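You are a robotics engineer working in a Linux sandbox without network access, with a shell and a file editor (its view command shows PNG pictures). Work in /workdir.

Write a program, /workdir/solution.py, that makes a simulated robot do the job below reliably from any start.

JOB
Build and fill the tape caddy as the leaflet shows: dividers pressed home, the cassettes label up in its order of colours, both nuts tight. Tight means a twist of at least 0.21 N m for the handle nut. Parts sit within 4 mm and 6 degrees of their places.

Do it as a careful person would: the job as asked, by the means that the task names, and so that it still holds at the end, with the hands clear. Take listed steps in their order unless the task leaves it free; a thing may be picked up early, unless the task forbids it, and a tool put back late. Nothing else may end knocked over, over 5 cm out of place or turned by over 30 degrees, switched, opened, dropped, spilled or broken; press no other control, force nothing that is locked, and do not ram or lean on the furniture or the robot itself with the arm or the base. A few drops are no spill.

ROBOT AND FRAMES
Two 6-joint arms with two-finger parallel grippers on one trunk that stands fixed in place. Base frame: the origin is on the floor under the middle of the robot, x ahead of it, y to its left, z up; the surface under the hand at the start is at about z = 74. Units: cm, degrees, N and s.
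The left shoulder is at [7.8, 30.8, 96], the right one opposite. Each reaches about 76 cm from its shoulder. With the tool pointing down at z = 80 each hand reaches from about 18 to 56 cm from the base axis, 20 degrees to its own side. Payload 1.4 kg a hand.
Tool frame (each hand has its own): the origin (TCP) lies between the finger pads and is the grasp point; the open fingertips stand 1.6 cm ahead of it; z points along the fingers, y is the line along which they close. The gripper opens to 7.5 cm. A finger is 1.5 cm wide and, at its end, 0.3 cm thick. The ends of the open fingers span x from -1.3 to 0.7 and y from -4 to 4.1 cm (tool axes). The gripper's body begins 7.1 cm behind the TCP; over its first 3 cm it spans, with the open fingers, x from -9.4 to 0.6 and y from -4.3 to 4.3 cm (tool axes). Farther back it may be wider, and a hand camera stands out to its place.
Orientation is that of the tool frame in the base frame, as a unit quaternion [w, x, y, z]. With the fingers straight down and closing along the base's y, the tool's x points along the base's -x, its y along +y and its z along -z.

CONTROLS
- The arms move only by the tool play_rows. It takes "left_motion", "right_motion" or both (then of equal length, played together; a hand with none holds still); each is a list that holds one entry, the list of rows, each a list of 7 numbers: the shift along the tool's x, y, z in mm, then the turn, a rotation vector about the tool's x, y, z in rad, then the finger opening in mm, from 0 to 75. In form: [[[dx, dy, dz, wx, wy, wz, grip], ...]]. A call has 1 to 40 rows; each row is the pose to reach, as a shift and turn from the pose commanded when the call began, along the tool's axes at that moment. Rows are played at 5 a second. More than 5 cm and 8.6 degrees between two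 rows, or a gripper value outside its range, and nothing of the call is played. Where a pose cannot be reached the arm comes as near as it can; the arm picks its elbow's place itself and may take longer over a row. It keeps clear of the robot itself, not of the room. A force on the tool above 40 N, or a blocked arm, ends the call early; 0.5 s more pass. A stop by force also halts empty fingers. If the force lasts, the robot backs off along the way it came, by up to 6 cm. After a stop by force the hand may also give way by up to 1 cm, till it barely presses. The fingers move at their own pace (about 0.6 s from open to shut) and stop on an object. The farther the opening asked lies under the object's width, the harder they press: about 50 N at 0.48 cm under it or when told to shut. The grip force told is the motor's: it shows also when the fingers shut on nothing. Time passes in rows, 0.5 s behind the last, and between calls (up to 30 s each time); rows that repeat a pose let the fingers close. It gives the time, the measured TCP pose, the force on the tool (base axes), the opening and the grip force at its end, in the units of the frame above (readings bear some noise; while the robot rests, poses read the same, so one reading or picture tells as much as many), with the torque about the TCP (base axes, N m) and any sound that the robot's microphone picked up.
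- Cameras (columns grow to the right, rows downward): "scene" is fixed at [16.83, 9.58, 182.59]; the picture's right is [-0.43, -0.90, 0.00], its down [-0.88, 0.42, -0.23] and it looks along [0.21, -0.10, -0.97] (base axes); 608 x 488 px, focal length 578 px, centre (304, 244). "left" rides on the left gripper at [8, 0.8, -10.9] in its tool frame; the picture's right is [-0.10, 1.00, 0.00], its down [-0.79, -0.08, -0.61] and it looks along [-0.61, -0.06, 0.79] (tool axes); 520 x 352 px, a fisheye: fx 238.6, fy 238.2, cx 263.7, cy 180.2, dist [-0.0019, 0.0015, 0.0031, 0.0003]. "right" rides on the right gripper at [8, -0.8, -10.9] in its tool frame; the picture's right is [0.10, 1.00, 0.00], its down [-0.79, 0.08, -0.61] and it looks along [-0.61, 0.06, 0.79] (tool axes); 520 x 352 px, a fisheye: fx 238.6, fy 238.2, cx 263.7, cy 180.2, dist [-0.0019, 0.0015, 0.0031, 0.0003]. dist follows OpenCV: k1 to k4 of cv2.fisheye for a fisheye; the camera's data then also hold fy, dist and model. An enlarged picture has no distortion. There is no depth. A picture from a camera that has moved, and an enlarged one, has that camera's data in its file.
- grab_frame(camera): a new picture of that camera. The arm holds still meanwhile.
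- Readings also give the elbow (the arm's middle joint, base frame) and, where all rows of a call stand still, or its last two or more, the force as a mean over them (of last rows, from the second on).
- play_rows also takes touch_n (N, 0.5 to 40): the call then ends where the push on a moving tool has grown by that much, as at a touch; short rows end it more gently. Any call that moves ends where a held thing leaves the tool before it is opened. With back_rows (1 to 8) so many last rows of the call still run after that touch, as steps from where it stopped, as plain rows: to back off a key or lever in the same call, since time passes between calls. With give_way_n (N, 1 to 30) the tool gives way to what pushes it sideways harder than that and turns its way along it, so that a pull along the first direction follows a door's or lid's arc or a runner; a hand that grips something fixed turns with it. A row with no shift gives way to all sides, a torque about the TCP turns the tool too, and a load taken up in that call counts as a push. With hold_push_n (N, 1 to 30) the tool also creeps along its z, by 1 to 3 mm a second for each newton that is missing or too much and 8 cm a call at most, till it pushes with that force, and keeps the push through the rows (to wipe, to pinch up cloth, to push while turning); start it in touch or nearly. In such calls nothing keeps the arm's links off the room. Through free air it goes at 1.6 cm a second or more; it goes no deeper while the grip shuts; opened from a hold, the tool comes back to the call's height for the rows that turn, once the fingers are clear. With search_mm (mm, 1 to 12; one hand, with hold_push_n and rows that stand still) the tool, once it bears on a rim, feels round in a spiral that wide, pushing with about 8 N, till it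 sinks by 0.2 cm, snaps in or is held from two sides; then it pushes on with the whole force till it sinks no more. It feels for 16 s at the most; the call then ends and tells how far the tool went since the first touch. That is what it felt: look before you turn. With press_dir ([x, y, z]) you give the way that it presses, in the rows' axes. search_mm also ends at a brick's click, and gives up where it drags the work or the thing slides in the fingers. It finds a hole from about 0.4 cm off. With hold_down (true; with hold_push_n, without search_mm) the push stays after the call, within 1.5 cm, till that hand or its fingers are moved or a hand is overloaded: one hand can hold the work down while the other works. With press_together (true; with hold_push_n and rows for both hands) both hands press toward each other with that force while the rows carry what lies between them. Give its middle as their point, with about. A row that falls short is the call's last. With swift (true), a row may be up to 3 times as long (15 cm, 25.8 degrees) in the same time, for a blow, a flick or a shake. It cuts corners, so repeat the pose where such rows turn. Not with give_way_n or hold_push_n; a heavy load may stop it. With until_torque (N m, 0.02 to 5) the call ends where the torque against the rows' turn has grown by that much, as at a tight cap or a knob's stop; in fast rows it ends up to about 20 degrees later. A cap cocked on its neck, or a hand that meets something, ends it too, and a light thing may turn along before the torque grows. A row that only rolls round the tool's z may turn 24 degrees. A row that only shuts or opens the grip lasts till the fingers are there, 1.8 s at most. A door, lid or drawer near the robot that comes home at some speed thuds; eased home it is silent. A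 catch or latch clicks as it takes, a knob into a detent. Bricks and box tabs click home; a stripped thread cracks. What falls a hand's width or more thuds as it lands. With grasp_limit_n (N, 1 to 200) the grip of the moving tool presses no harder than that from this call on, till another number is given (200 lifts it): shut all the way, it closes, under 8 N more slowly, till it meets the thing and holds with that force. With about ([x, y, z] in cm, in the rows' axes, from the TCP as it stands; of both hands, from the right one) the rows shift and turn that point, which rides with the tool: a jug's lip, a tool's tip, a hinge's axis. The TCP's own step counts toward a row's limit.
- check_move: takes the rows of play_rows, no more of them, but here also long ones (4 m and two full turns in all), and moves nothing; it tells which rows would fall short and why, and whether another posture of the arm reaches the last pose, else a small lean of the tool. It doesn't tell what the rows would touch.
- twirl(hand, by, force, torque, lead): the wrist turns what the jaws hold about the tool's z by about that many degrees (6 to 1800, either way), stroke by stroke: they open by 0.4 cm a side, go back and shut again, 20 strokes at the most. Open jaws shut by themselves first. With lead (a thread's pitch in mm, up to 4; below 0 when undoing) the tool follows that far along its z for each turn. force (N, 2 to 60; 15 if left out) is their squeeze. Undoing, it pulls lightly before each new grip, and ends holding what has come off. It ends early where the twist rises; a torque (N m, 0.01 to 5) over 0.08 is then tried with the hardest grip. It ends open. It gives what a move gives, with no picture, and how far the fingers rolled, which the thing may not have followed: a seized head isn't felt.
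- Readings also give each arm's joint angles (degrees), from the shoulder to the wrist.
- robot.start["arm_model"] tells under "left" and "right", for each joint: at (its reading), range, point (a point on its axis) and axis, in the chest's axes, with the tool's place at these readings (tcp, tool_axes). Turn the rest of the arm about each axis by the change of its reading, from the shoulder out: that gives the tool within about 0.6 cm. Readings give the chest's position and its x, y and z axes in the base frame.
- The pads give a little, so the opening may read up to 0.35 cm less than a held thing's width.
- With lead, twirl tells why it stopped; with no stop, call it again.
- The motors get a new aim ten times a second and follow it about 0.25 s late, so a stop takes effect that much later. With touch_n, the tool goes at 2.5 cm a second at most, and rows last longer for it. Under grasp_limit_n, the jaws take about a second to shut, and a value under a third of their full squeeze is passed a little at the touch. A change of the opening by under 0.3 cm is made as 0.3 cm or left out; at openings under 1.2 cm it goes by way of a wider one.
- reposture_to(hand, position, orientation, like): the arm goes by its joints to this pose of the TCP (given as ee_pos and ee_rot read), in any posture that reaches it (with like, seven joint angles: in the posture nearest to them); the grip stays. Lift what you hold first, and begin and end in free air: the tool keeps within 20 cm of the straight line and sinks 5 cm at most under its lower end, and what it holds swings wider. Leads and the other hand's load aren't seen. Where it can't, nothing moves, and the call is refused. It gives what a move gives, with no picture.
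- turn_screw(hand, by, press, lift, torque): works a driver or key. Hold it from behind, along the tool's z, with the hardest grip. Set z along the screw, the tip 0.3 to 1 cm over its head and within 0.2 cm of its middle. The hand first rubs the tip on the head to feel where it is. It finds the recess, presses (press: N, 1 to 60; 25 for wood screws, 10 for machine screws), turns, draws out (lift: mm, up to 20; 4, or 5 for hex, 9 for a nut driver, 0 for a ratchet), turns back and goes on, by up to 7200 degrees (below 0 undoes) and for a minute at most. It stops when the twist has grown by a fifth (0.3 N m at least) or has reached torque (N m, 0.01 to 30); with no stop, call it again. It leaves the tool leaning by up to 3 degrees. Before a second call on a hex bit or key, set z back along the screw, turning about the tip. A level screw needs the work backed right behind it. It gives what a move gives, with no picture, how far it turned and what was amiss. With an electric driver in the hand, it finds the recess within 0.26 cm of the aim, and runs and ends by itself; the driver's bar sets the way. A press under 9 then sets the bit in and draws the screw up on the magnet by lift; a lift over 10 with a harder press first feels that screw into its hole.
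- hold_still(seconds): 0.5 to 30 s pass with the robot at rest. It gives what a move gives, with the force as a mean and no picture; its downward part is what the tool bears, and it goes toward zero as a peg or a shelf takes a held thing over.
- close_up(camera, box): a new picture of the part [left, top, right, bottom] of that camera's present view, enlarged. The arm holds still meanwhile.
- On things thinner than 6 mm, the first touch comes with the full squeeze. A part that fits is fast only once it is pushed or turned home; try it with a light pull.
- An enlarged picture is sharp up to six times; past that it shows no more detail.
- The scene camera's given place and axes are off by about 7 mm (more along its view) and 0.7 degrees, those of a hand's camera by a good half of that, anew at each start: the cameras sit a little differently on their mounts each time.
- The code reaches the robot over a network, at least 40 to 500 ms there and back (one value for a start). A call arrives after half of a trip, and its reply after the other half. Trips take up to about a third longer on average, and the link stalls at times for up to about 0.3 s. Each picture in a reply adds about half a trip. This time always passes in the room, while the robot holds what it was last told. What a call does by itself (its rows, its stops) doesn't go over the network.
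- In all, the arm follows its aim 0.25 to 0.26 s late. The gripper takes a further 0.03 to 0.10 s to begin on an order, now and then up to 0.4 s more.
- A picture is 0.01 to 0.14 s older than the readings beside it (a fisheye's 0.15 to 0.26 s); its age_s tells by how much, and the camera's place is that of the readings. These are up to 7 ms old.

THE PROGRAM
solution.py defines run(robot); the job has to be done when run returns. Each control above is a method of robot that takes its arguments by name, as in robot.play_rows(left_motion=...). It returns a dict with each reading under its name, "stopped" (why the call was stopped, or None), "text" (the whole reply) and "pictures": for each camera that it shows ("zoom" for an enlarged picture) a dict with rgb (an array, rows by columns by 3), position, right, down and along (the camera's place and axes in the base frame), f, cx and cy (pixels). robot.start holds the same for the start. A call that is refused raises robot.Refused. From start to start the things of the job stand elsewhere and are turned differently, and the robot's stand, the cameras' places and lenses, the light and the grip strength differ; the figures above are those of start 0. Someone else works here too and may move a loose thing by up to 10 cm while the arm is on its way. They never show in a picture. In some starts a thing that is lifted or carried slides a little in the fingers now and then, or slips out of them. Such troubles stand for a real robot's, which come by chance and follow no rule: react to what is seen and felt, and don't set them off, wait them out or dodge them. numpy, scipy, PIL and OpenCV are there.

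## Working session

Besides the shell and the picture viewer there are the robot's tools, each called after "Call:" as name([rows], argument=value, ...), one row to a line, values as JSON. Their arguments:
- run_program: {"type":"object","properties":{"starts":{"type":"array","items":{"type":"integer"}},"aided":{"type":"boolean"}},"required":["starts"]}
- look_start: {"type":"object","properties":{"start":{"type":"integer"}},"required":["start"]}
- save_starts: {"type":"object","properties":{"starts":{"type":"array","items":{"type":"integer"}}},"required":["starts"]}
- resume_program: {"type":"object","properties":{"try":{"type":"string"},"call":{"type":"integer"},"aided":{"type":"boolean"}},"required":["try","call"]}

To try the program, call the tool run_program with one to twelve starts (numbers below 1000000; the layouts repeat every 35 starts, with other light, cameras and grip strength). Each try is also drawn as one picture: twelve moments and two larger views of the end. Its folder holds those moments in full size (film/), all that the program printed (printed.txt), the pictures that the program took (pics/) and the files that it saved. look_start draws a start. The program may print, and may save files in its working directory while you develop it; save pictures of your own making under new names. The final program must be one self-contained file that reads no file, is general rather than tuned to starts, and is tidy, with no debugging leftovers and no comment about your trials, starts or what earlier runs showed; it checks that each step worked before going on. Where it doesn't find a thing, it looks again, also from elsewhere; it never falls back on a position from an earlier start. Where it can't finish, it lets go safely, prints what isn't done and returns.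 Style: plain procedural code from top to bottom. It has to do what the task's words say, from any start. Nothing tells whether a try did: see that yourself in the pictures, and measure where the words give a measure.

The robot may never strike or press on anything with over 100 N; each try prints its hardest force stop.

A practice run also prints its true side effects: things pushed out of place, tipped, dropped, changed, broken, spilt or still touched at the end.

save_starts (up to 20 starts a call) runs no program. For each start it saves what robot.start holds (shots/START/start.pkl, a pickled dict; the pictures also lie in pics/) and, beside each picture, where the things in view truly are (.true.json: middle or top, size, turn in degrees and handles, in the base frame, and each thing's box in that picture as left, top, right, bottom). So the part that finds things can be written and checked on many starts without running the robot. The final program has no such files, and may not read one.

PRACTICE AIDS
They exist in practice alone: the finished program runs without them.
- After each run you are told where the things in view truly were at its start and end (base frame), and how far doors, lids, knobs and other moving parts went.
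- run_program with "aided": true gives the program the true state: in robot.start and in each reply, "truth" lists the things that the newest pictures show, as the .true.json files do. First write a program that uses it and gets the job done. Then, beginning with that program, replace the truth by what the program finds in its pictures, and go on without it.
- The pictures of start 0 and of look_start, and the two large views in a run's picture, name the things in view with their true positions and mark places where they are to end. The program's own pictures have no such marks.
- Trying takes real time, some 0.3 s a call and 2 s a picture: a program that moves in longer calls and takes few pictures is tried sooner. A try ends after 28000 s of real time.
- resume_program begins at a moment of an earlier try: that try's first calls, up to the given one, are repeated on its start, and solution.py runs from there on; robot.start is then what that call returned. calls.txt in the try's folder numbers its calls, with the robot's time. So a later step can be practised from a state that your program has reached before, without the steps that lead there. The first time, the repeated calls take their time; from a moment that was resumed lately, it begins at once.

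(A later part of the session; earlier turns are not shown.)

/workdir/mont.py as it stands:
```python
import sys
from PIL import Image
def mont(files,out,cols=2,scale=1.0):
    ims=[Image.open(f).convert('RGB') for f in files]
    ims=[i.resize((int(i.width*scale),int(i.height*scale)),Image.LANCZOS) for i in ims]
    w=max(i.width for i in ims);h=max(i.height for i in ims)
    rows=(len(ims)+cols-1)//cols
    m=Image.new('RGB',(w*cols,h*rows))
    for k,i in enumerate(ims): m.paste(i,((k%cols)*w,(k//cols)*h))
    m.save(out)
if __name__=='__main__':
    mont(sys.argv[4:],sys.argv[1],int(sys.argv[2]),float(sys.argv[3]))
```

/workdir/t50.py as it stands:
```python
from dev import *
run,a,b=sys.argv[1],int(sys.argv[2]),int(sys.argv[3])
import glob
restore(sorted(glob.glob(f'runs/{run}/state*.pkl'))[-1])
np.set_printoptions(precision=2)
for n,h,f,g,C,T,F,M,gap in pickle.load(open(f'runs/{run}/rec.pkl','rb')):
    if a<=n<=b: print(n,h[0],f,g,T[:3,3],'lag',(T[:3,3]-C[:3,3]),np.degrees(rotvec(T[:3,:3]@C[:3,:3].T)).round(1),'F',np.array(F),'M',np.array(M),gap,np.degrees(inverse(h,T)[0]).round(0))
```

```bash
cd /workdir && python mont.py v/m.jpg 3 0.8 runs/043_start20/o0429.jpg runs/043_start20/o0430.jpg runs/043_start20/o0433.jpg runs/043_start20/o0435.jpg runs/043_start20/o0437.jpg runs/043_start20/o0439.jpg runs/043_start20/o0440.jpg runs/043_start20/o0486.jpg runs/043_start20/o0508.jpg; python t50.py 043_start20 420 512
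```

```text
421 r nudge settle [ 37.06 -27.1   78.07] lag [-0.03  0.06  0.  ] [-0.1 -0.2 -0.2] F [-0.9 -0.1  0.5] M [ 0.02  0.   -0.01] 2.78 [  9.  15. 141.  -1. 107.  40.]
422 r set_grip grip [ 37.06 -27.17  78.05] lag [-0.03 -0.01 -0.02] [-0.1 -0.3 -0.2] F [0.1  0.33 3.09] M [0.01 0.12 0.  ] 1.3 [  9.  15. 141.  -1. 107.  40.]
423 r rise pick [ 36.9  -27.21  81.41] lag [-0.22 -0.02 -0.14] [-0.1  0.2 -0. ] F [ 0.2 -0.4 -1.4] M [ 0.    0.02 -0.03] 1.3 [  9.   8. 139.   9. 107.  40.]
425 r go reach [57.4  -2.94 97.75] lag [-0.09 -0.07  0.37] [ 0.2 -0.4 -0.2] F [-1.56 -0.82 -0.55] M [ 0.05 -0.02  0.01] 1.3 [ 30.  43.  53.  43. 104.  32.]
427 r go reach [56.62 -3.6  85.07] lag [ 0.1  -0.28  0.26] [-0.  -0.2 -0.3] F [-0.1 -0.1  0.6] M [-0.01  0.   -0.02] 1.3 [ 29.  57.  51.  44. 104.  32.]
431 r nudge settle [57.14 -3.52 84.5 ] lag [ 0.02 -0.28  0.16] [-0.4 -0.2  0.2] F [-3.9 -2.8 -1. ] M [ 0.   -0.03  0.03] 1.3 [ 28.  67.  33.  57. 101.  32.]
432 r nudge fit [57.24 -3.24 81.58] lag [-0.05 -0.2   0.15] [-0.4 -0.1 -0. ] F [-3.  -1.9 -0.9] M [-0.03 -0.01  0.  ] 1.3 [ 29.  69.  36.  53. 101.  32.]
438 l go watch [46.28  9.4  89.98] lag [ 0.01 -0.06 -0.08] [-0.2  0.7  0.2] F [1.4 0.  0.1] M [-0.01  0.01  0.02] 7.48 [ 25.  11. 135. -17.  71. -98.]
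441 r nudge settle [56.97 -3.32 80.95] lag [-0.12 -0.09 -0.21] [-0.4  0.4 -0.2] F [ 1.   0.8 -0.5] M [-0.02 -0.01  0.04] 1.3 [ 29.  68.  39.  51. 101.  32.]
442 r nudge settle [56.97 -3.34 81.24] lag [-0.13  0.   -0.21] [ 0.4  0.3 -0.1] F [ 3.1  2.1 -0.4] M [ 0.    0.01 -0.01] 1.3 [ 28.  66.  41.  49. 101.  32.]
443 r nudge settle [56.92 -3.29 81.32] lag [-0.2   0.14 -0.22] [ 0.7  0.4 -0. ] F [ 0.2  1.8 -0.8] M [0.05 0.02 0.  ] 1.3 [ 29.  66.  41.  49. 101.  32.]
444 r nudge settle [57.07 -3.4  81.42] lag [-0.12  0.14 -0.15] [0.9 0.1 0. ] F [-2.5 -1.8 -0.2] M [ 0.02 -0.01  0.02] 1.3 [ 28.  66.  41.  49. 101.  32.]
445 r sink lower [57.14 -3.44 81.46] lag [-0.02  0.12  0.18] [ 0.6 -0.1 -0.1] F [-1.9 -2.  -0.5] M [0.03 0.   0.01] 1.3 [ 29.  67.  40.  50. 102.  32.]
446 r sink lower [57.15 -3.36 81.2 ] lag [0.06 0.2  0.2 ] [ 0.7 -0.3 -0.1] F [-3.7 -1.5 -0.5] M [ 0.    0.03 -0.01] 1.3 [ 29.  67.  41.  49. 101.  32.]
447 r sink lower [57.06 -3.29 80.86] lag [0.05 0.3  0.15] [ 0.9 -0.5 -0. ] F [ 1.2  1.5 -0.5] M [ 0.   -0.05  0.  ] 1.3 [ 29.  67.  42.  48. 101.  32.]
448 r sink lower [57.11 -3.36 80.72] lag [0.13 0.3  0.3 ] [ 0.9 -0.4 -0.1] F [-3.7 -1.  -0.1] M [ 0.   -0.02  0.02] 1.3 [ 29.  67.  41.  49. 101.  32.]
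449 r sink lower [56.98 -3.3  80.42] lag [0.06 0.39 0.28] [ 1.  -0.3  0.1] F [0.5 3.1 4.6] M [-0.06 -0.09 -0.02] 1.3 [ 29.  67.  42.  48. 101.  32.]
450 r push bear_down [56.83 -3.19 80.27] lag [0.83 0.56 0.99] [ 1.1 -2.6 -0.2] F [0.6 1.3 9.7] M [-0.07 -0.27  0.01] 1.3 [ 29.  67.  43.  47. 101.  32.]
451 r push bear_down [56.74 -3.25 80.15] lag [1.23 0.72 1.42] [ 1.8 -3.7 -0.2] F [-3.7 -0.3 10.2] M [-0.06 -0.35 -0.01] 1.3 [ 29.  66.  44.  47. 101.  32.]
452 r push bear_down [56.67 -3.3  79.98] lag [1.66 0.9  1.79] [ 2.  -4.6 -0.2] F [-3.5 -1.2 14.3] M [-0.09 -0.45  0.02] 1.3 [ 29.  67.  43.  48. 101.  32.]
453 r relax bear_down [56.87 -3.22 80.37] lag [0.2  0.08 0.39] [ 0.2 -0.7 -0.1] F [-3.3 -1.7  2. ] M [-0.03 -0.07 -0.01] 1.3 [ 29.  66.  43.  47. 101.  32.]
454 r relax bear_down [56.95 -3.18 80.52] lag [0.08 0.04 0.15] [ 0.2 -0.1  0.1] F [ 1.8  1.1 -0.2] M [ 0.01  0.01 -0.02] 1.3 [ 29.  66.  43.  47. 101.  32.]
455 r sink pass_gate [56.91 -3.22 81.21] lag [ 0.03  0.01 -0.41] [0.2 0.1 0.1] F [ 0.6  0.6 -1.4] M [ 0.   -0.02 -0.02] 1.3 [ 29.  66.  42.  49. 101.  32.]
462 l go watch [51.03 11.97 88.42] lag [0.01 0.07 0.19] [ 0.1 -0.1  0.4] F [-2.1  0.7  0.9] M [-0.02 -0.02  0.  ] 7.48 [  13.   23.  118.   -1.   50. -103.]
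465 r nudge settle [56.84 -3.38 81.55] lag [-0.08 -0.02 -0.2 ] [0.2 0.3 0. ] F [-0.9  0.4 -0.5] M [ 0.02 -0.02 -0.03] 1.3 [ 29.  66.  41.  50. 101.  32.]
466 r nudge settle [56.98 -3.32 81.79] lag [-0.04  0.05  0.17] [ 0.4  0.  -0. ] F [-3.7 -1.6 -0.4] M [ 0.01 -0.02 -0.04] 1.3 [ 29.  66.  40.  50. 101.  32.]
467 r nudge settle [56.93 -3.41 81.61] lag [-0.11  0.    0.3 ] [ 0.5 -0.   0.1] F [-0.2  0.4  0.3] M [ 0.04  0.01 -0.03] 1.3 [ 29.  66.  41.  50. 101.  32.]
468 r sink lower [56.96 -3.35 81.22] lag [-0.1   0.06  0.19] [0.5 0.1 0.1] F [-2.4 -0.8  0.8] M [0.   0.01 0.  ] 1.3 [ 29.  67.  40.  50. 101.  32.]
469 r sink lower [56.95 -3.28 80.77] lag [-0.11  0.15  0.02] [ 0.8 -0.1  0.1] F [1.8 2.1 0.6] M [-0.03 -0.01 -0.02] 1.3 [ 29.  67.  42.  48. 101.  32.]
470 r sink lower [56.97 -3.28 80.69] lag [-0.09  0.2   0.23] [ 1.  -0.1  0.1] F [1.  1.7 0.7] M [-0.04 -0.01 -0.01] 1.3 [ 29.  67.  42.  48. 101.  32.]
471 r sink lower [56.94 -3.24 80.48] lag [-0.11  0.3   0.3 ] [ 1.  -0.3 -0. ] F [-0.3  0.1  0.8] M [-0.01  0.06  0.03] 1.3 [ 29.  67.  42.  48. 101.  32.]
472 r sink lower [57.09 -3.35 80.37] lag [0.03 0.26 0.49] [ 0.9 -0.1 -0.1] F [-4.2 -1.5  3.7] M [ 0.04 -0.11 -0.01] 1.3 [ 29.  68.  40.  49. 101.  32.]
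473 r push bear_down [56.92 -3.29 80.21] lag [0.8  0.5  0.98] [ 1.3 -2.5 -0.1] F [ 1.1  1.5 10.5] M [-0.08 -0.34 -0.04] 1.3 [ 29.  67.  42.  48. 101.  32.]
474 r push bear_down [56.97 -3.32 80.09] lag [1.35 0.69 1.41] [ 1.7 -3.5 -0.3] F [-3.1 -1.  10.4] M [-0.05 -0.33  0.05] 1.3 [ 29.  68.  40.  49. 101.  32.]
475 r push bear_down [56.7  -3.37 79.87] lag [1.58 0.87 1.73] [ 2.1 -4.5 -0.2] F [-3.5  0.3 14.5] M [ 0.02 -0.5  -0.05] 1.3 [ 29.  67.  42.  48. 101.  32.]
476 r relax bear_down [56.79 -3.19 80.24] lag [0.09 0.18 0.37] [ 0.3 -0.6 -0.1] F [-2.8 -0.4  2.5] M [-0.04 -0.07 -0.06] 1.3 [ 29.  67.  43.  47. 101.  32.]
477 r push bear_down [56.64 -3.24 79.96] lag [1.42 0.68 1.51] [ 1.7 -3.7 -0.1] F [-3.9 -1.6 10.5] M [-0.05 -0.35  0.  ] 1.3 [ 29.  67.  43.  47. 101.  32.]
478 r push bear_down [56.46 -3.23 79.7 ] lag [2.05 1.06 2.1 ] [ 2.3 -5.5 -0.2] F [-3.5  1.4 18.2] M [-0.04 -0.63  0.05] 1.3 [ 29.  67.  44.  47. 101.  32.]
479 r push bear_down [56.2  -3.3  79.37] lag [2.61 1.37 2.57] [ 2.8 -7.  -0.4] F [-3.2  0.1 22. ] M [ 0.09 -0.8   0.05] 1.3 [ 29.  67.  43.  48. 101.  32.]
480 r push bear_down [56.02 -3.38 78.99] lag [3.27 1.68 2.97] [ 3.8 -8.5 -0.2] F [-2.   1.6 26.2] M [-0.2  -0.78  0.07] 1.3 [ 29.  67.  44.  47. 101.  32.]
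481 r push bear_down [55.78 -3.38 78.55] lag [3.87 2.07 3.26] [  4.7 -10.3  -0.3] F [-2.4  1.  29.4] M [-0.18 -0.4  -0.01] 1.3 [ 29.  67.  46.  46. 101.  32.]
482 r relax bear_down [56.39 -3.03 79.86] lag [0.61 0.35 1.31] [ 0.8 -2.   0.1] F [-1.7  0.4 13.1] M [-0.14 -0.11  0.04] 1.3 [ 29.  65.  46.  45. 101.  32.]
483 r relax bear_down [56.46 -2.99 80.16] lag [0.07 0.04 0.3 ] [ 0.  -0.4 -0.1] F [-0.8  0.5  3.2] M [-0.07 -0.11  0.02] 1.3 [ 29.  65.  46.  45. 101.  32.]
484 r set_grip let_go [56.12 -3.32 79.63] lag [-0.27 -0.29 -0.23] [-0.6  0.1 -0. ] F [2.64 0.96 0.63] M [-0.02  0.    0.02] 2.81 [ 29.  65.  48.  44. 101.  32.]
485 r rise let_go [56.07 -3.47 84.46] lag [-0.08 -0.12 -0.18] [-0.1  0.   0.1] F [-0.2  0.4 -0.2] M [-0.02  0.01 -0.04] 2.81 [ 29.  63.  41.  54. 102.  32.]
489 r set_grip press_top [56.08 -3.42 84.73] lag [-0.07 -0.07  0.09] [ 0.1 -0.   0. ] F [0.49 0.08 0.  ] M [0.   0.01 0.02] 0.0 [ 29.  63.  40.  54. 101.  32.]
490 r nudge press_top [52.68 -5.88 80.53] lag [0.03 0.03 0.18] [ 0.2 -0.2 -0.2] F [-1.4 -1.6  0.4] M [ 0.    0.02 -0.03] 0.0 [ 28.  77.  21.  74. 101.  32.]
491 r nudge settle [57.53 -3.59 82.91] lag [-0.13 -0.17 -0.22] [-0.1  0.5 -0.3] F [ 2.9  1.8 -0.7] M [-0.01  0.02  0.01] 0.0 [ 28.  74.  22.  62. 102.  31.]
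492 r nudge settle [52.7  -6.09 80.24] lag [ 0.   -0.28 -0.23] [-0.3 -0.   0. ] F [ 2.   1.4 -0.4] M [-0.03 -0.03 -0.02] 0.0 [ 28.  76.  23.  73. 102.  31.]
493 r nudge settle [57.59 -3.33 83.48] lag [-0.08 -0.16 -0.1 ] [-0.1  0.3 -0.1] F [ 0.4 -0.7 -0.4] M [-0.01  0.02  0.  ] 0.0 [ 28.  74.  20.  63. 102.  31.]
494 r nudge settle [52.35 -5.85 80.11] lag [-0.31 -0.03 -0.25] [-0.2  0.1  0.1] F [ 1.8  1.1 -0.4] M [-0.02  0.    0.  ] 0.0 [ 29.  74.  27.  71. 101.  31.]
495 r nudge settle [52.54 -6.35 80.3 ] lag [-0.15 -0.09 -0.18] [ 0.1  0.3 -0.3] F [-0.6  0.3 -0.8] M [-0.01  0.04 -0.01] 0.0 [ 28.  76.  22.  74. 101.  31.]
496 r nudge settle [57.88 -3.41 83.72] lag [ 0.06 -0.07  0.18] [ 0.2 -0.1 -0.3] F [-1.6 -1.3 -0.4] M [0.   0.01 0.02] 0.0 [ 28.  74.  21.  62. 102.  31.]
497 r nudge settle [52.66 -5.95 80.31] lag [ 0.12 -0.04  0.19] [-0.  -0.5  0.1] F [-0.8 -0.7  0.5] M [-0.01 -0.02  0.03] 0.0 [ 28.  76.  21.  74. 101.  31.]
498 r sink press_top [55.16 -4.56 80.33] lag [ 0.01 -0.08  0.18] [-0.2 -0.3 -0.1] F [-1.8 -1.3  0.1] M [-0.02 -0.02  0.02] 0.0 [ 28.  74.  26.  64. 101.  31.]
499 r sink press_top [56.33 -3.85 79.78] lag [-0.16 -0.1  -0.27] [-0.4  0.2 -0. ] F [ 2.3  1.  -0.3] M [-0.02  0.03 -0.01] 0.0 [ 28.  74.  28.  59. 101.  31.]
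500 r sink press_top [57.12 -3.47 79.71] lag [-0.12 -0.1  -0.19] [-0.3  0.1 -0.1] F [ 0.1 -1.5 -0.9] M [ 0.03 -0.04  0.  ] 0.0 [ 28.  73.  31.  55. 101.  32.]
501 r sink press_top [57.67 -3.19 79.85] lag [ 0.08 -0.01  0.16] [-0.  -0.4 -0.1] F [-2.9 -2.2 -0.7] M [-0.04  0.01  0.02] 0.0 [ 28.  73.  31.  54. 101.  31.]
502 r sink press_top [57.52 -3.18 79.4 ] lag [-0.15 -0.04 -0.05] [-0.2  0.2 -0.1] F [3.3 1.8 0.4] M [ 0.01  0.04 -0.04] 0.0 [ 28.  73.  31.  53. 101.  31.]
503 r sink press_top [57.67 -3.16 79.04] lag [-0.16 -0.06 -0.18] [-0.2  0.1 -0.1] F [2.2 0.8 0.3] M [-0.01 -0.01  0.  ] 0.0 [ 28.  73.  33.  51. 101.  31.]
504 r sink press_top [57.92 -3.07 79.16] lag [ 0.01 -0.    0.18] [ 0.  -0.2 -0.2] F [-4.2 -2.2  1.3] M [0.01 0.   0.  ] 0.0 [ 28.  73.  33.  51. 101.  32.]
505 r sink press_top [57.86 -3.14 78.84] lag [ 0.   -0.06  0.12] [ 0.1 -0.  -0.2] F [-2.3 -1.1  0.3] M [ 0.01  0.04 -0.01] 0.0 [ 28.  73.  33.  51. 101.  31.]
506 r rise press_top [58.   -3.22 81.28] lag [ 0.12 -0.06 -0.07] [ 0.  -0.3 -0.1] F [ 0.   0.5 -1.1] M [ 0.01 -0.05  0.03] 0.0 [ 28.  73.  27.  56. 101.  31.]
507 r set_grip press_top [57.92 -3.9  81.58] lag [ 0.04 -0.74  0.23] [-1.8 -0.  -0.3] F [ 0.3  -1.35  4.85] M [-0.07  0.04  0.  ] 3.8 [ 28.  74.  25.  59. 103.  31.]
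511 r set_grip press_top [57.75 -3.36 80.97] lag [-0.13 -0.2  -0.38] [-0.1  0.1  0.1] F [1.06 0.2  0.34] M [0.   0.02 0.  ] 0.0 [ 28.  72.  30.  55. 101.  31.]
512 r set_grip press_top [57.77 -3.9  81.04] lag [-0.11 -0.74 -0.31] [-1.4  0.4 -0.2] F [-0.83 -1.76 -0.35] M [-0.13  0.08 -0.04] 3.65 [ 28.  73.  28.  57. 102.  31.]
```

```bash
cd /workdir && cat src/look.py
```

```text
# ---------------------------------------------------------------- looking

def log(*words):
    pass


def keep(*words):
    pass


def dump(*words):
    pass


def checkpoint(*words):
    pass


def adopt(pic, camera):
    """Tie a new picture to the filter; a hand camera's place tells that arm's joint readings."""
    if camera in HANDS:
        note_joints(camera, inverse(camera, camera_pose(pic) @ inv(ARM[camera]["mount"]))[0])
    return dict(pic, camera=camera)


def surroundings(pic, without=()):
    """All known solids near a picture's field of view, in the camera's frame."""
    view = inv(where(pic["camera"] + " camera"))
    pic["up"] = view[:3, 2]
    solids = [pair for hand in HANDS for pair in arm_solids(hand, hand != pic["camera"])]
    for name, thing in THING.items():
        if name not in without:
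            solids += spread_out(thing["shape"], where(name))
    h, w = pic["rgb"].shape[:2]
    corners = rays(pic, np.array([[0, 0], [w, 0], [0, h], [w, h]], float))
    axis = unit(corners.mean(0))
    opening = np.arccos((corners @ axis).min())
    near = []
    for T, s in solids:
        T = view @ T
        dist = np.linalg.norm(T[:3, 3])
        if dist < s["reach"] or np.arccos(T[:3, 3] @ axis / dist) < opening + np.arcsin(s["reach"] / dist) + 0.1:
            near.append((T, s))
    return near


def picture_noise(name, T):
    """What one picture cannot tell about a thing's pose: mostly its distance, and more so for a small thing."""
    size = 2 * THING[name]["shape"][0]["reach"]
    sight = inv(T)[:3, 3]
    cov = variances(0.008, 0.03 + 1.2 / size)
    cov[:3, :3] += np.outer(sight, sight) * (0.015 / size) ** 2
    return cov


def riders(name):
    return [n for n in THING if PARENT[n] == name]


def fit_thing(pic, name, extra=None):
    """Match a thing in a picture near where the filter expects it, without yet believing the result.
    With extra uncertainty, what rides on the thing is matched along with it."""
    T0, H, cov = relative(pic["camera"] + " camera", name)
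    cov, family = cov + picture_noise(name, T0), [] if extra is None else riders(name)
    before, others = cov if extra is None else cov + extra, surroundings(pic, [name] + family)
    shape = THING[name]["shape"] + [dict(s, T=T) for n in family for T, s in spread_out(THING[n]["shape"], VALUE[n])]
    T, after, share, count = match(pic, T0, before, lambda T, step: edge_samples(pic, T, shape, others, step))
    change = offset(T0, T)
    return dict(H=H, before=before, after=after, change=change, share=share, count=count, extra=extra,
                surprise=change @ np.linalg.solve(cov, change))


def believe(fit):
    update_filter(fit["H"], fit["before"], fit["change"], fit["after"])


def corners_of(name):
    thing = THING[name]
    signs = np.array(np.meshgrid([-1, 1], [-1, 1], [-1, 1])).reshape(3, -1).T
    return apply(where(name), np.vstack([apply(T, signs * half) for T, half in thing["blocks"]]))


def snapshot(camera, points=None, border=8):
    """A new picture: the camera's whole view, or an enlarged one of the part that holds the points."""
    robot = LINK["robot"]
    if points is not None:
        lens = ARM[camera]["lens"] if camera in HANDS else ROOM["lens"]
        h, w = lens["rgb"].shape[:2]
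        P = apply(inv(where(camera + " camera")), points)
        uv = project(lens, P[P[:, 2] > 1])
        if len(uv):
            low, high = np.clip(uv.min(0) - border, 0, [w, h]), np.clip(uv.max(0) + border, 0, [w, h])
            middle, half = (low + high) / 2, np.maximum((high - low) / 2, w / 13)
            frame_box = np.clip(np.r_[middle - half, middle + half], 0, [w, h, w, h]).astype(int)
            if (high - low).min() > 4 and half.max() < (150 if camera in HANDS else 280):
                return adopt(robot.close_up(camera=camera, box=frame_box.tolist())["pictures"]["zoom"], camera)
    return adopt(robot.grab_frame(camera=camera)["pictures"][camera], camera)


FINGER_OUTER = [(0.6, y, z) for y, z in ((4.18, 0.6), (4.29, 0), (4.43, -0.8),
                                         (4.69, -1.6), (5.11, -2.6), (5.94, -4.6))]
FINGER_INNER = [(x, 3.75, z) for x, z in ((-4.33, -3.8), (-3.72, -3), (-3.07, -2), (-2.44, -1), (-1.85, 0))]
FINGER_TIP = [(0.6, 3.86, 1.54), (0.6, 3.88, 1.54)]


def calibrate_mount(hand, pics):
    """Find where the camera sits from the open fingers' outline in the mean of several pictures."""
    pic = {key: pics[0][key] for key in ("f", "fy", "cx", "cy", "dist")}
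    pic["rgb"] = np.mean([p["rgb"] for p in pics], 0)
    X, tangent, edge = [], [], []
    for s in (-1, 1):
        for chain in (FINGER_OUTER, FINGER_INNER, FINGER_TIP):
            for a, b in zip(np.array(chain) * [1, s, 1], np.array(chain[1:]) * [1, s, 1]):
                X += [a + (b - a) * k for k in (0.17, 0.5, 0.83)]
                tangent += [s * unit(b - a)] * 3
                edge += [len(edge)] * 3

    def sample(T, _):
        P = apply(T, X)
        along = unit(project(pic, apply(T, np.array(X) + 0.01 * np.array(tangent))) - project(pic, P))
        return dict(X=np.array(X), across=along[:, ::-1] * [1, -1], change=np.full((len(X), 3), 3 ** -0.5),
                    known=np.ones(len(X), bool), edge=np.array(edge), dist=np.linalg.norm(P, axis=1))

    T0, H, cov = relative(hand + " camera", hand)
    cov = cov + variances(0.04, 0.6)
    T, after, share, _ = match(pic, T0, cov, sample)
    log("mount", hand, share, T[:3, 3], T0[:3, 3])
    if share > 0.6:
        update_filter(H, cov, offset(T0, T), after)
    return share > 0.6


def share_seen(hand, C, points, hidden=()):
    """The share of the points that the hand's camera would see from the pose C."""
    mount, held = VALUE[hand + " camera"], ARM[hand]["held"]
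    own = spread_out(hand_shape(round(ARM[hand]["grip"] / 10 if held is None else ARM[hand]["gap"], 1)), inv(mount))
    own += spread_out(THING[held]["shape"][:1], inv(mount) @ VALUE[held]) if held else []
    solids = arm_solids(other(hand)) + [pair for name, thing in THING.items() if name not in (*hidden, held)
                                        for pair in spread_out(thing["shape"][:1], where(name))]
    P = apply(inv(C), points)
    seen = in_view(ARM[hand]["lens"], project(ARM[hand]["lens"], P), 12) & (cast(0 * UP, unit(P), own)[1] < 0)
    return np.mean(seen & (cast(C[:3, 3], unit(points - C[:3, 3]), solids)[0] > np.linalg.norm(P, axis=1) - 0.4))


def find_view(hand, points, distances, liking=None, hidden=(), slopes=(28, 85)):
    """A posture from which the hand's camera sees the points well, or None. liking(sight) adds a cost."""
    rng, n = RANDOM, 5000
    target = (points.min(0) + points.max(0)) / 2
    az, slope = rng.uniform(0, 2 * np.pi, n), rng.uniform(*slopes, n) * DEG
    sight = -np.column_stack([np.cos(slope) * np.cos(az), np.cos(slope) * np.sin(az), np.sin(slope)])
    right = unit(np.cross(sight, rng.standard_normal((n, 3))))
    aim = Rotation.from_rotvec(np.column_stack([rng.uniform(-24, -8, n), rng.uniform(-10, 10, n), np.zeros(n)]) * DEG)
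    C = pose(np.stack([right, np.cross(sight, right), sight], -1) @ aim.as_matrix(),
             target - sight * rng.uniform(*distances, (n, 1)))
    q, room = solve(hand, C @ inv(VALUE[hand + " camera"]))
    cost = travel(ARM[hand]["joints"], q) / 60 + (liking(sight) if liking else 0) + 0.1 * np.maximum(12 - room, 0)
    order = np.flatnonzero(room > 4)
    order = order[np.argsort(cost[order])][:400]
    order = order[posture_gap(hand, q[order], obstacles()) > 2.5] if len(order) else order
    best = (np.inf, None)
    for k in order[:50]:
        if cost[k] > best[0]:
            break
        seen = share_seen(hand, C[k], points, hidden)
        if cost[k] + 6 * (1 - seen) < best[0] and seen > 0.3:
            best = (cost[k] + 6 * (1 - seen), q[k])
    return best[1]


def take_view(hand, points, distances, **options):
    """Bring a hand's camera to where it sees the points; the other arm makes way if need be. Tells whether it did."""
    for retry in (False, True):
        if not retry or park(other(hand)):
            q = find_view(hand, points, distances, **options)
            if q is not None and reach(hand, q):
                return True
    return False


# Where on an end face its mark lies, and two places beside the mark.
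MARKED = dict(divider=(DOWEL, 1.0, 2.55), upright=(DOWEL, 1.0, 2.55), cassette=(2.7, 3.9, 4.7))


def read_ends(pic, name):
    """Find which face of a divider or an upright has the dowel holes, and make that its bottom, or which face of
    a cassette has the label, and make that its top. A clearer view overrules an earlier one."""
    kind = THING[name]["kind"]
    if kind not in MARKED or PARENT[name] == "base":
        return
    T, solids, labelled = relative(pic["camera"] + " camera", name)[0], surroundings(pic, [name]), kind == "cassette"
    for side in (-1, 1):
        P = apply(T, [[(dx, s * y + dy, side * SIZE[kind][2] / 2) for dx in (-0.1, 0, 0.1) for dy in (-0.1, 0, 0.1)]
                      for y in MARKED[kind] for s in (-1, 1)])
        dist, uv = np.linalg.norm(P, axis=-1), project(pic, P)
        facing = -side * unit(P[0, 4]) @ T[:3, 2]
        seen = in_view(pic, uv[:, 4], 4) & (cast(0 * UP, unit(P[:, 4]), solids)[0] > dist[:, 4] - 0.3)
        if facing < 0.5 or facing * pic["f"] / dist.mean() < 10:
            continue
        rgb = pick_pixels(smooth(pic, 0.8), uv).mean(1)
        light = 1 / (rgb.min(1) + 10) if labelled else rgb.sum(1)
        ratios = [2 * light[k] / (light[k + 2] + light[k + 4]) for k in (0, 1) if seen[k::2].all()]
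        marked = bool(ratios) and max(ratios) < 0.75
        plain = bool(ratios) and min(ratios) > 0.92
        if plain and labelled:
            plain = likeness(pick_pixels(tones(pic), uv[seen]), name).mean() > 0.3
        clarity = facing * len(ratios) * (1.5 if marked else plain)
        log("holes", name, side, facing, np.array(ratios), marked, plain, THING[name].get("oriented"))
        if clarity > THING[name].get("oriented", 0.7):
            if marked == ((side > 0) != labelled):
                log("FLIP", name)
                turn_block(name, FLIP)
            THING[name]["oriented"] = min(clarity, 1.4)
            return


def read_nut(pic, name):
    """Turn a nut's pose over if the picture shows its collar on the other side."""
    plain = fit_thing(pic, name)
    if PARENT[name] != "base" and plain["share"] < 0.75 and plain["count"] > 35:
        shares = []
        for _ in range(2):
            shares.append(fit_thing(pic, name, slack(name, 0.4, 4))["share"])
            turn_block(name, FLIP)
        log("nut sides", name, np.array(shares))
        if shares[1] > max(shares[0] + 0.15, 0.65):
            log("FLIP", name)
            turn_block(name, FLIP)


def slack(name, cm, degrees):
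    """The covariance, in its own axes, with which a thing may have slid in the fingers or on the table."""
    if PARENT[name] not in HANDS:
        return level_cov(where(name), cm, degrees)
    A = adjoint(inv(VALUE[name]))
    return A @ variances([cm, 0.02 * cm, cm], [0.1 * degrees, degrees, 0.1 * degrees]) @ A.T


def vanished(pic, name):
    """Whether the bare table shows where a thing should be."""
    P = apply(relative(pic["camera"] + " camera", name)[0], skin(THING[name]["kind"])[0])
    P = P + 0.25 * (P.mean(0) - P)
    uv, depth = project(pic, P), cast(0 * UP, unit(P), surroundings(pic, [name]))[0]
    seen = (P[:, 2] > 2) & in_view(pic, uv, 4) & (depth > np.linalg.norm(P, axis=1))
    return seen.mean() > 0.4 and np.mean(likeness(pick_pixels(tones(pic), uv[seen]), "table") > 0.5) > 0.4


def leap(A, B):
    """How far apart two poses of a held part lie, whichever way up; from 1 on it is more than a slight slide."""
    return min(np.abs(offset(T, B) / np.repeat([0.7, 0.08], 3)).max() for T in (A, A @ FLIP))


def credible(pic, name, fit):
    """Whether a match from a wider search is to be believed. That a held part has left both its last pose and the
    one in which it was gripped takes a clear view from a hand."""
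    fair, clear = fit["share"] > 0.6 and fit["count"] > 15, (fit["share"] - 0.76) * fit["count"] > 6.5
    if PARENT[name] not in HANDS:
        return fair
    slight = any(leap(T, moved(VALUE[name], fit["change"])) < 1 for T in (VALUE[name], THING[name]["gripped"]))
    return pic["camera"] in HANDS and (clear or fair and slight)


def track(pic, name):
    """Update a thing from a picture, searching wider if it isn't quite where it was expected.
    Gives True if it was found, False if it is not there and None if the picture can't tell."""
    fit = near = fit_thing(pic, name)
    good = 0.68 if name in FIXTURES else 0.78
    if fit["count"] < 12:
        return False if vanished(pic, name) else None
    for cm, degrees in ((0.4, 4), (1.3, 12)):
        strained = fit["surprise"] > 30 and fit["extra"] is None
        if (fit["share"] < good or strained) and PARENT[name] != "base":
            wider = fit_thing(pic, name, slack(name, cm, degrees))
            gain = (wider["share"] - 0.3) * wider["count"] - (fit["share"] - 0.3) * fit["count"]
            if credible(pic, name, wider) and gain > (-1 if strained else 5 + 0.1 * fit["count"]):
                fit = wider
    log("track", pic["camera"], name, "share", fit["share"], fit["count"], "surprise", fit["surprise"],
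        fit["change"] * [1, 1, 1, 57, 57, 57], "" if fit["extra"] is None else "WIDE")
    jumped = fit["extra"] is not None and fit["surprise"] > 150
    plain = fit["count"] > 27 and (pic["camera"] in HANDS or THING[name].get("in sight"))
    if name in FIXTURES and (jumped or plain and fit["share"] < 0.55):
        return False
    if fit["share"] < 0.5:
        return False if plain and fit["share"] < 0.4 or vanished(pic, name) else None
    if pic["camera"] == "scene":
        THING[name]["in sight"] = True
    if name in FIXTURES and fit["surprise"] < 20 and near["surprise"] < 30 and near["share"] > 0.5:
        fit = near
    if fit["extra"] is not None:
        loosen(name, fit["extra"])
    believe(fit)
    return True


def look(camera, names, points=None, border=10, neighbours=False, ends=False):
    """Take a picture of the things and update them, and if asked all others in it. Gives track's verdicts."""
    pic = snapshot(camera, np.vstack([corners_of(name) for name in names]) if points is None else points, border)
    dump(pic, names)
    for name in names:
        if ends and THING[name]["kind"] == "nut":
            read_nut(pic, name)
    verdicts = {name: track(pic, name) for name in names}
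    view = inv(where(camera + " camera"))
    for name in [n for n in THING if neighbours and n not in names and n != "leaflet"]:
        P = apply(view, where(name)[:3, 3])
        if P[2] > 3 and np.linalg.norm(P) < 42 and in_view(pic, project(pic, P), 5):
            verdicts[name] = track(pic, name)
    for name in verdicts:
        if ends and verdicts[name]:
            read_ends(pic, name)
    keep(pic, list(verdicts))
    return verdicts
```

View /workdir/v/m.jpg

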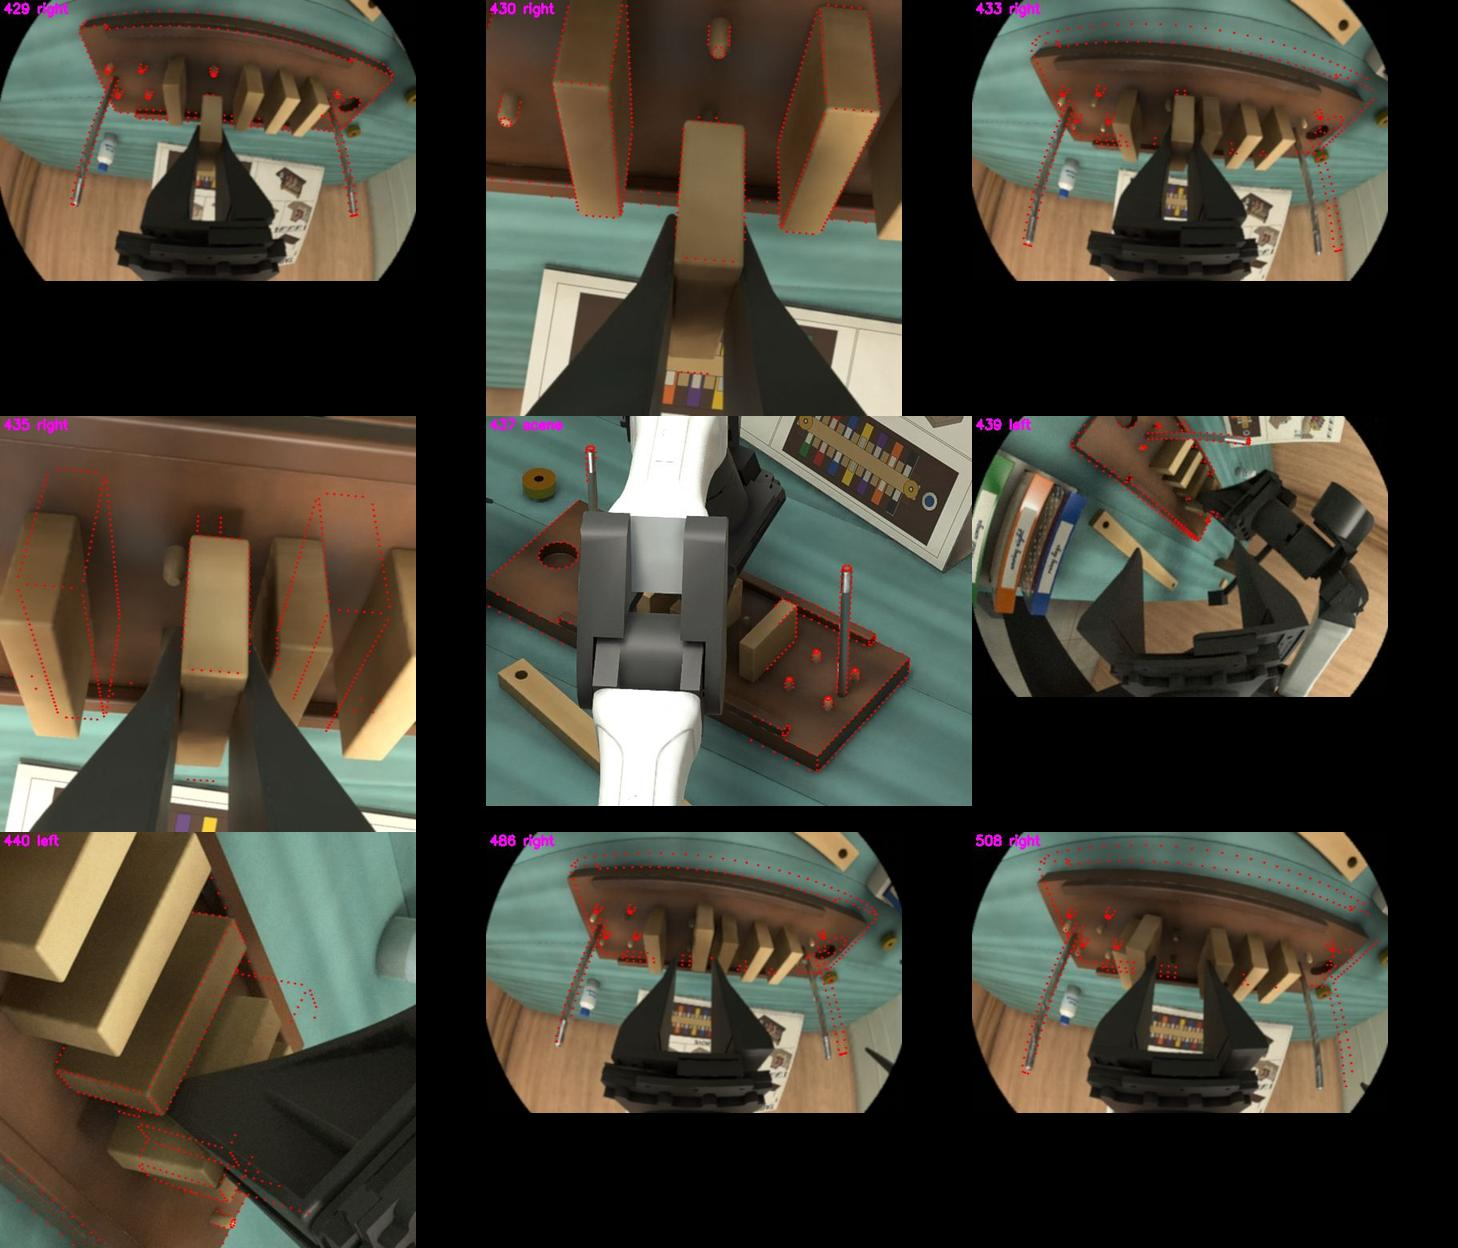

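```bash
cd /workdir && cat src/state.py; sed -n 95,170p src/kin.py
```

```text
# ---------------------------------------------------------------- the filter: calibration and poses

VALUE, BLOCK, PARENT, THING, LAST_SEEN = {}, {}, {}, {}, {}
FILTER = {"cov": np.zeros((0, 0))}


def variances(cm, degrees):
    return np.diag(np.r_[np.broadcast_to(cm, 3), np.broadcast_to(degrees, 3) * DEG] ** 2)


def set_block(name, value, cov, parent=None):
    """Start or restart six states of the filter: a pose in its parent's frame, or one number for each joint."""
    if name not in BLOCK:
        BLOCK[name] = slice(len(FILTER["cov"]), len(FILTER["cov"]) + 6)
        FILTER["cov"] = np.pad(FILTER["cov"], (0, 6))
    own, P = BLOCK[name], FILTER["cov"]
    P[own, :] = P[:, own] = 0
    P[own, own] = cov
    VALUE[name], PARENT[name] = value, parent


def loosen(name, cov):
    FILTER["cov"][BLOCK[name], BLOCK[name]] += cov


def level_cov(T, cm, degrees, lean=0.03):
    """The uncertainty, in its own axes, of a thing that rests on a level surface."""
    A = adjoint(pose(T[:3, :3].T, 0 * UP))
    return A @ variances([cm, cm, 0.1 * lean], [lean, lean, degrees]) @ A.T


PLAY = np.array([0.08, 0.06, 0.06, 0.15, 0.12, 0.2]) * DEG


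def start_filter(start):
    load_arms(start)
    set_block("scene camera", camera_pose(start["pictures"]["scene"]), variances([0.6, 0.6, 1.0], 0.6))
    for hand in HANDS:
        a, tool = ARM[hand], read_pose(start, hand)
        a.update(mount=inv(tool) @ camera_pose(start["pictures"][hand]), lens=start["pictures"][hand], command=tool,
                 joints=inverse(hand, tool)[0], gap=start[hand + "_finger_gap"], grip=75.0, held=None,
                 adrift=False, leaning=False, claims=[], force=np.zeros(3), unrest=[2.0])
        set_block(hand + " foot", shift(a["foot"]), variances(0.7, [0.6, 0.9, 0.2]))
        set_block(hand + " zero", np.zeros(6), variances(np.array([0.8, 0.8, 0.8]) * DEG, 2.2))
        set_block(hand + " sag", np.array([0, 0.04, 0.02, 0.55, 0.7, 0.5]) * DEG,
                  variances(np.array([0.01, 0.05, 0.08]) * DEG, [0.3, 0.3, 0.5]))
        set_block(hand + " play", np.zeros(6), np.diag(PLAY ** 2))
        set_block(hand + " camera", a["mount"], variances(0.3, 0.35), hand)


def note_joints(hand, q):
    """Take in new joint readings. What was known of a joint's play fades as the joint moves."""
    keep = np.exp(-np.abs(q - ARM[hand]["joints"]) / (3 * DEG))
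    own, P = BLOCK[hand + " play"], FILTER["cov"]
    P[own, :] *= keep[:, None]
    P[:, own] *= keep
    P[own, own] += np.diag(PLAY ** 2 * (1 - keep ** 2))
    VALUE[hand + " play"] = VALUE[hand + " play"] * keep
    ARM[hand]["joints"] = q


def foot_error(hand):
    return VALUE[hand + " foot"] @ shift(-ARM[hand]["foot"])


def joint_error(hand, q):
    return VALUE[hand + " zero"] + VALUE[hand + " sag"] * gravity_torques(hand, q) + VALUE[hand + " play"]


def frame(name):
    """The true pose of a hand, a camera or a thing, and how it moves with the filter's states."""
    if name is None:
        return np.eye(4), np.zeros((6, len(FILTER["cov"])))
    if name not in HANDS:
        T, J = frame(PARENT[name])
        T = T @ VALUE[name]
        J[:, BLOCK[name]] += adjoint(T)
        return T, J
    q, J = ARM[name]["joints"], frame(None)[1]
    T, points, axes = forward(name, q + joint_error(name, q))
    screws = adjoint(foot_error(name)) @ np.vstack([np.cross(points, axes).T, axes.T])
    J[:, BLOCK[name + " zero"]] = J[:, BLOCK[name + " play"]] = screws
    J[:, BLOCK[name + " sag"]] = screws * gravity_torques(name, q)
    J[:, BLOCK[name + " foot"]] = adjoint(VALUE[name + " foot"])
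    return foot_error(name) @ T, J


def where(name):
    if name in HANDS:
        return frame(name)[0]
    return VALUE[name] if PARENT[name] is None else where(PARENT[name]) @ VALUE[name]


def relative(a, b):
    """The pose of b as seen from a, its rates with the filter's states and its covariance in b's axes."""
    (Ta, Ja), (Tb, Jb) = frame(a), frame(b)
    H = adjoint(inv(Tb)) @ (Jb - Ja)
    return inv(Ta) @ Tb, H, H @ FILTER["cov"] @ H.T


def update_filter(H, before, change, after):
    """A measurement has changed a relative pose by change, and its covariance from before to after."""
    gain = np.linalg.solve(before, H @ FILTER["cov"]).T
    P = FILTER["cov"] - gain @ (before - after) @ gain.T
    FILTER["cov"] = (P + P.T) / 2
    step = gain @ change
    for name, own in BLOCK.items():
        VALUE[name] = moved(VALUE[name], step[own]) if VALUE[name].ndim == 2 else VALUE[name] + step[own]


def solve(hand, T):
    """Rough joint readings that bring the true tool to the poses T, and the room left to the limits."""
    return inverse(hand, inv(foot_error(hand)) @ T, VALUE[hand + " zero"])


def solve_exactly(hand, T):
    q = inverse(hand, inv(foot_error(hand)) @ T)[0]
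    return q - joint_error(hand, q - joint_error(hand, q))


def turn_block(name, F):
    """Give a thing other axes, turned by F, without changing what is known of it."""
    A, own, P = adjoint(inv(F)), BLOCK[name], FILTER["cov"]
    VALUE[name] = VALUE[name] @ F
    P[own, :] = A @ P[own, :]
    P[:, own] = P[:, own] @ A.T


def tie(name, to, noise):
    """Make a new thing's error follow that of the frame it was found from, but for the noise."""
    _, H, cov = relative(to, name)
    P, gain = FILTER["cov"], np.zeros(H.T.shape)
    gain[BLOCK[name]] = np.linalg.solve(cov + noise, H @ P).T[BLOCK[name]]
    A = np.eye(len(P)) - gain @ H
    FILTER["cov"] = A @ P @ A.T + gain @ noise @ gain.T


def attach(name, parent):
    """From now on a thing rides with this hand or thing (None: it stays where it is)."""
    T, H, cov = relative(parent, name)
    own, P = BLOCK[name], FILTER["cov"]
    cross = H @ P
    P[own, :], P[:, own] = cross, cross.T
    P[own, own] = cov
    VALUE[name], PARENT[name] = T, parent


def observe(a, b, T, noise):
    """Tell the filter that b lies at T as seen from a, with this covariance in b's axes."""
    T0, H, cov = relative(a, b)
    gain = cov @ np.linalg.inv(cov + noise)
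    update_filter(H, cov, gain @ offset(T0, T), cov - gain @ cov)
    return pose(Rotation.from_quat([x, y, z, w]).as_matrix(), reply[hand + "_ee_pos"])


def load_arms(start):
    """Link lengths and joint ranges, from the robot's own arm model."""
    chest = np.array(start["chest position"], float)
    for hand in HANDS:
        m = start["arm_model"][hand]
        used = [0, 1, 3, 4, 5, 6]
        q = np.radians(np.array(m["at"])[used])
        P = np.array(m["point"], float)[used] + chest
        A = unit(np.array(m["axis"], float)[used])
        u, _, vt = np.linalg.svd(np.array(m["tool_axes"], float).T)
        tool = pose(u @ vt, np.array(m["tcp"]) + chest)
        wrist = P[4] + A[4] * np.dot(P[5] - P[4], A[4])
        fore = P[3] - P[2]
        screws = np.zeros((6, 4, 4))
        screws[:, :3, :3], screws[:, :3, 3] = np.cross(np.eye(3), A[:, None]), np.cross(P, A)
        ARM[hand] = dict(
            q=q, P=P, A=A, screws=screws, tool=tool, side=A[0][2], foot=P[0],
            range=np.radians(np.array(m["range"])[used]), out=np.linalg.norm((P[1] - P[0])[:2]), height=P[1][2],
            upper=np.linalg.norm(P[2] - P[1]), fore=np.linalg.norm(fore),
            bend=q[1] + q[2] - np.arctan2(np.linalg.norm(fore[:2]), fore[2]),
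            drop=np.linalg.norm(wrist - P[3]), wrist=apply(inv(tool), wrist))


def forward(hand, q):
    """Tool pose, joint points and joint axes at joint angles q of any leading shape."""
    a = ARM[hand]
    T, points, axes = np.eye(4), [], []
    for j, K in enumerate(a["screws"]):
        turn = (q[..., j] - a["q"][j])[..., None, None]
        T = T @ (np.eye(4) + np.sin(turn) * K + (1 - np.cos(turn)) * (K @ K))
        points.append(T[..., :3, :3] @ a["P"][j] + T[..., :3, 3])
        axes.append(T[..., :3, :3] @ a["A"][j])
    return T @ a["tool"], np.stack(points, -2), np.stack(axes, -2)


def inverse(hand, T, zero=0.0):
    """Joint readings for tool poses of any leading shape, and the degrees left to the nearest limit."""
    a = ARM[hand]
    R = T[..., :3, :3]
    W = T[..., :3, 3] + R @ a["wrist"] - a["foot"] * [1, 1, 0]
    az = np.arctan2(W[..., 1], W[..., 0])
    c, s = np.cos(az), np.sin(az)
    z, x = R[..., 2], R[..., 0]
    zr, zn = z[..., 0] * c + z[..., 1] * s, -z[..., 0] * s + z[..., 1] * c
    pitch = np.arctan2(zr, z[..., 2]) % (2 * np.pi)
    r = np.hypot(W[..., 0], W[..., 1]) - a["drop"] * np.sin(pitch) - a["out"]
    h = W[..., 2] - a["drop"] * np.cos(pitch) - a["height"]
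    d = np.hypot(r, h)
    elbow = np.arccos(np.clip((d * d - a["upper"] ** 2 - a["fore"] ** 2) / (2 * a["upper"] * a["fore"]), -1, 1))
    q2 = np.arctan2(r, h) - np.arctan2(a["fore"] * np.sin(elbow), a["upper"] + a["fore"] * np.cos(elbow))
    q3 = elbow + a["bend"]
    ahead = np.stack([-np.cos(pitch) * c, -np.cos(pitch) * s, np.sin(pitch)], -1)
    roll = np.arctan2(-np.sum(x * np.cross(ahead, z), -1), -np.sum(x * ahead, -1))
    q = np.stack([az * a["side"], q2, q3, pitch - q2 - q3,
                  np.pi / 2 - a["side"] * np.arcsin(np.clip(zn, -1, 1)), -a["side"] * roll], -1) - zero
    room = np.degrees(np.minimum(q - a["range"][:, 0], a["range"][:, 1] - q).min(-1))
    return q, np.minimum(room, (a["upper"] + a["fore"] - d) * 6)


def gravity_torques(hand, q):
    """The joints' load from the arm's own weight, in N m."""
    T, P, A = forward(hand, q)
    masses = [((P[1] + P[2]) / 2, 1.0, 2), ((P[2] + P[3]) / 2, 0.9, 3), (0.3 * P[3] + 0.7 * P[4], 0.45, 4),
              (apply(T, [-4.4, 0, -15]), 0.4, 5), (apply(T, [-4.0, 0, -9]), 0.7, 6)]
    torque = np.zeros(6)
    for centre, mass, joints in masses:
        arm = centre - P[:joints]
        torque[:joints] += 0.0981 * mass * (A[:joints, 1] * arm[:, 0] - A[:joints, 0] * arm[:, 1])
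    return torque
```

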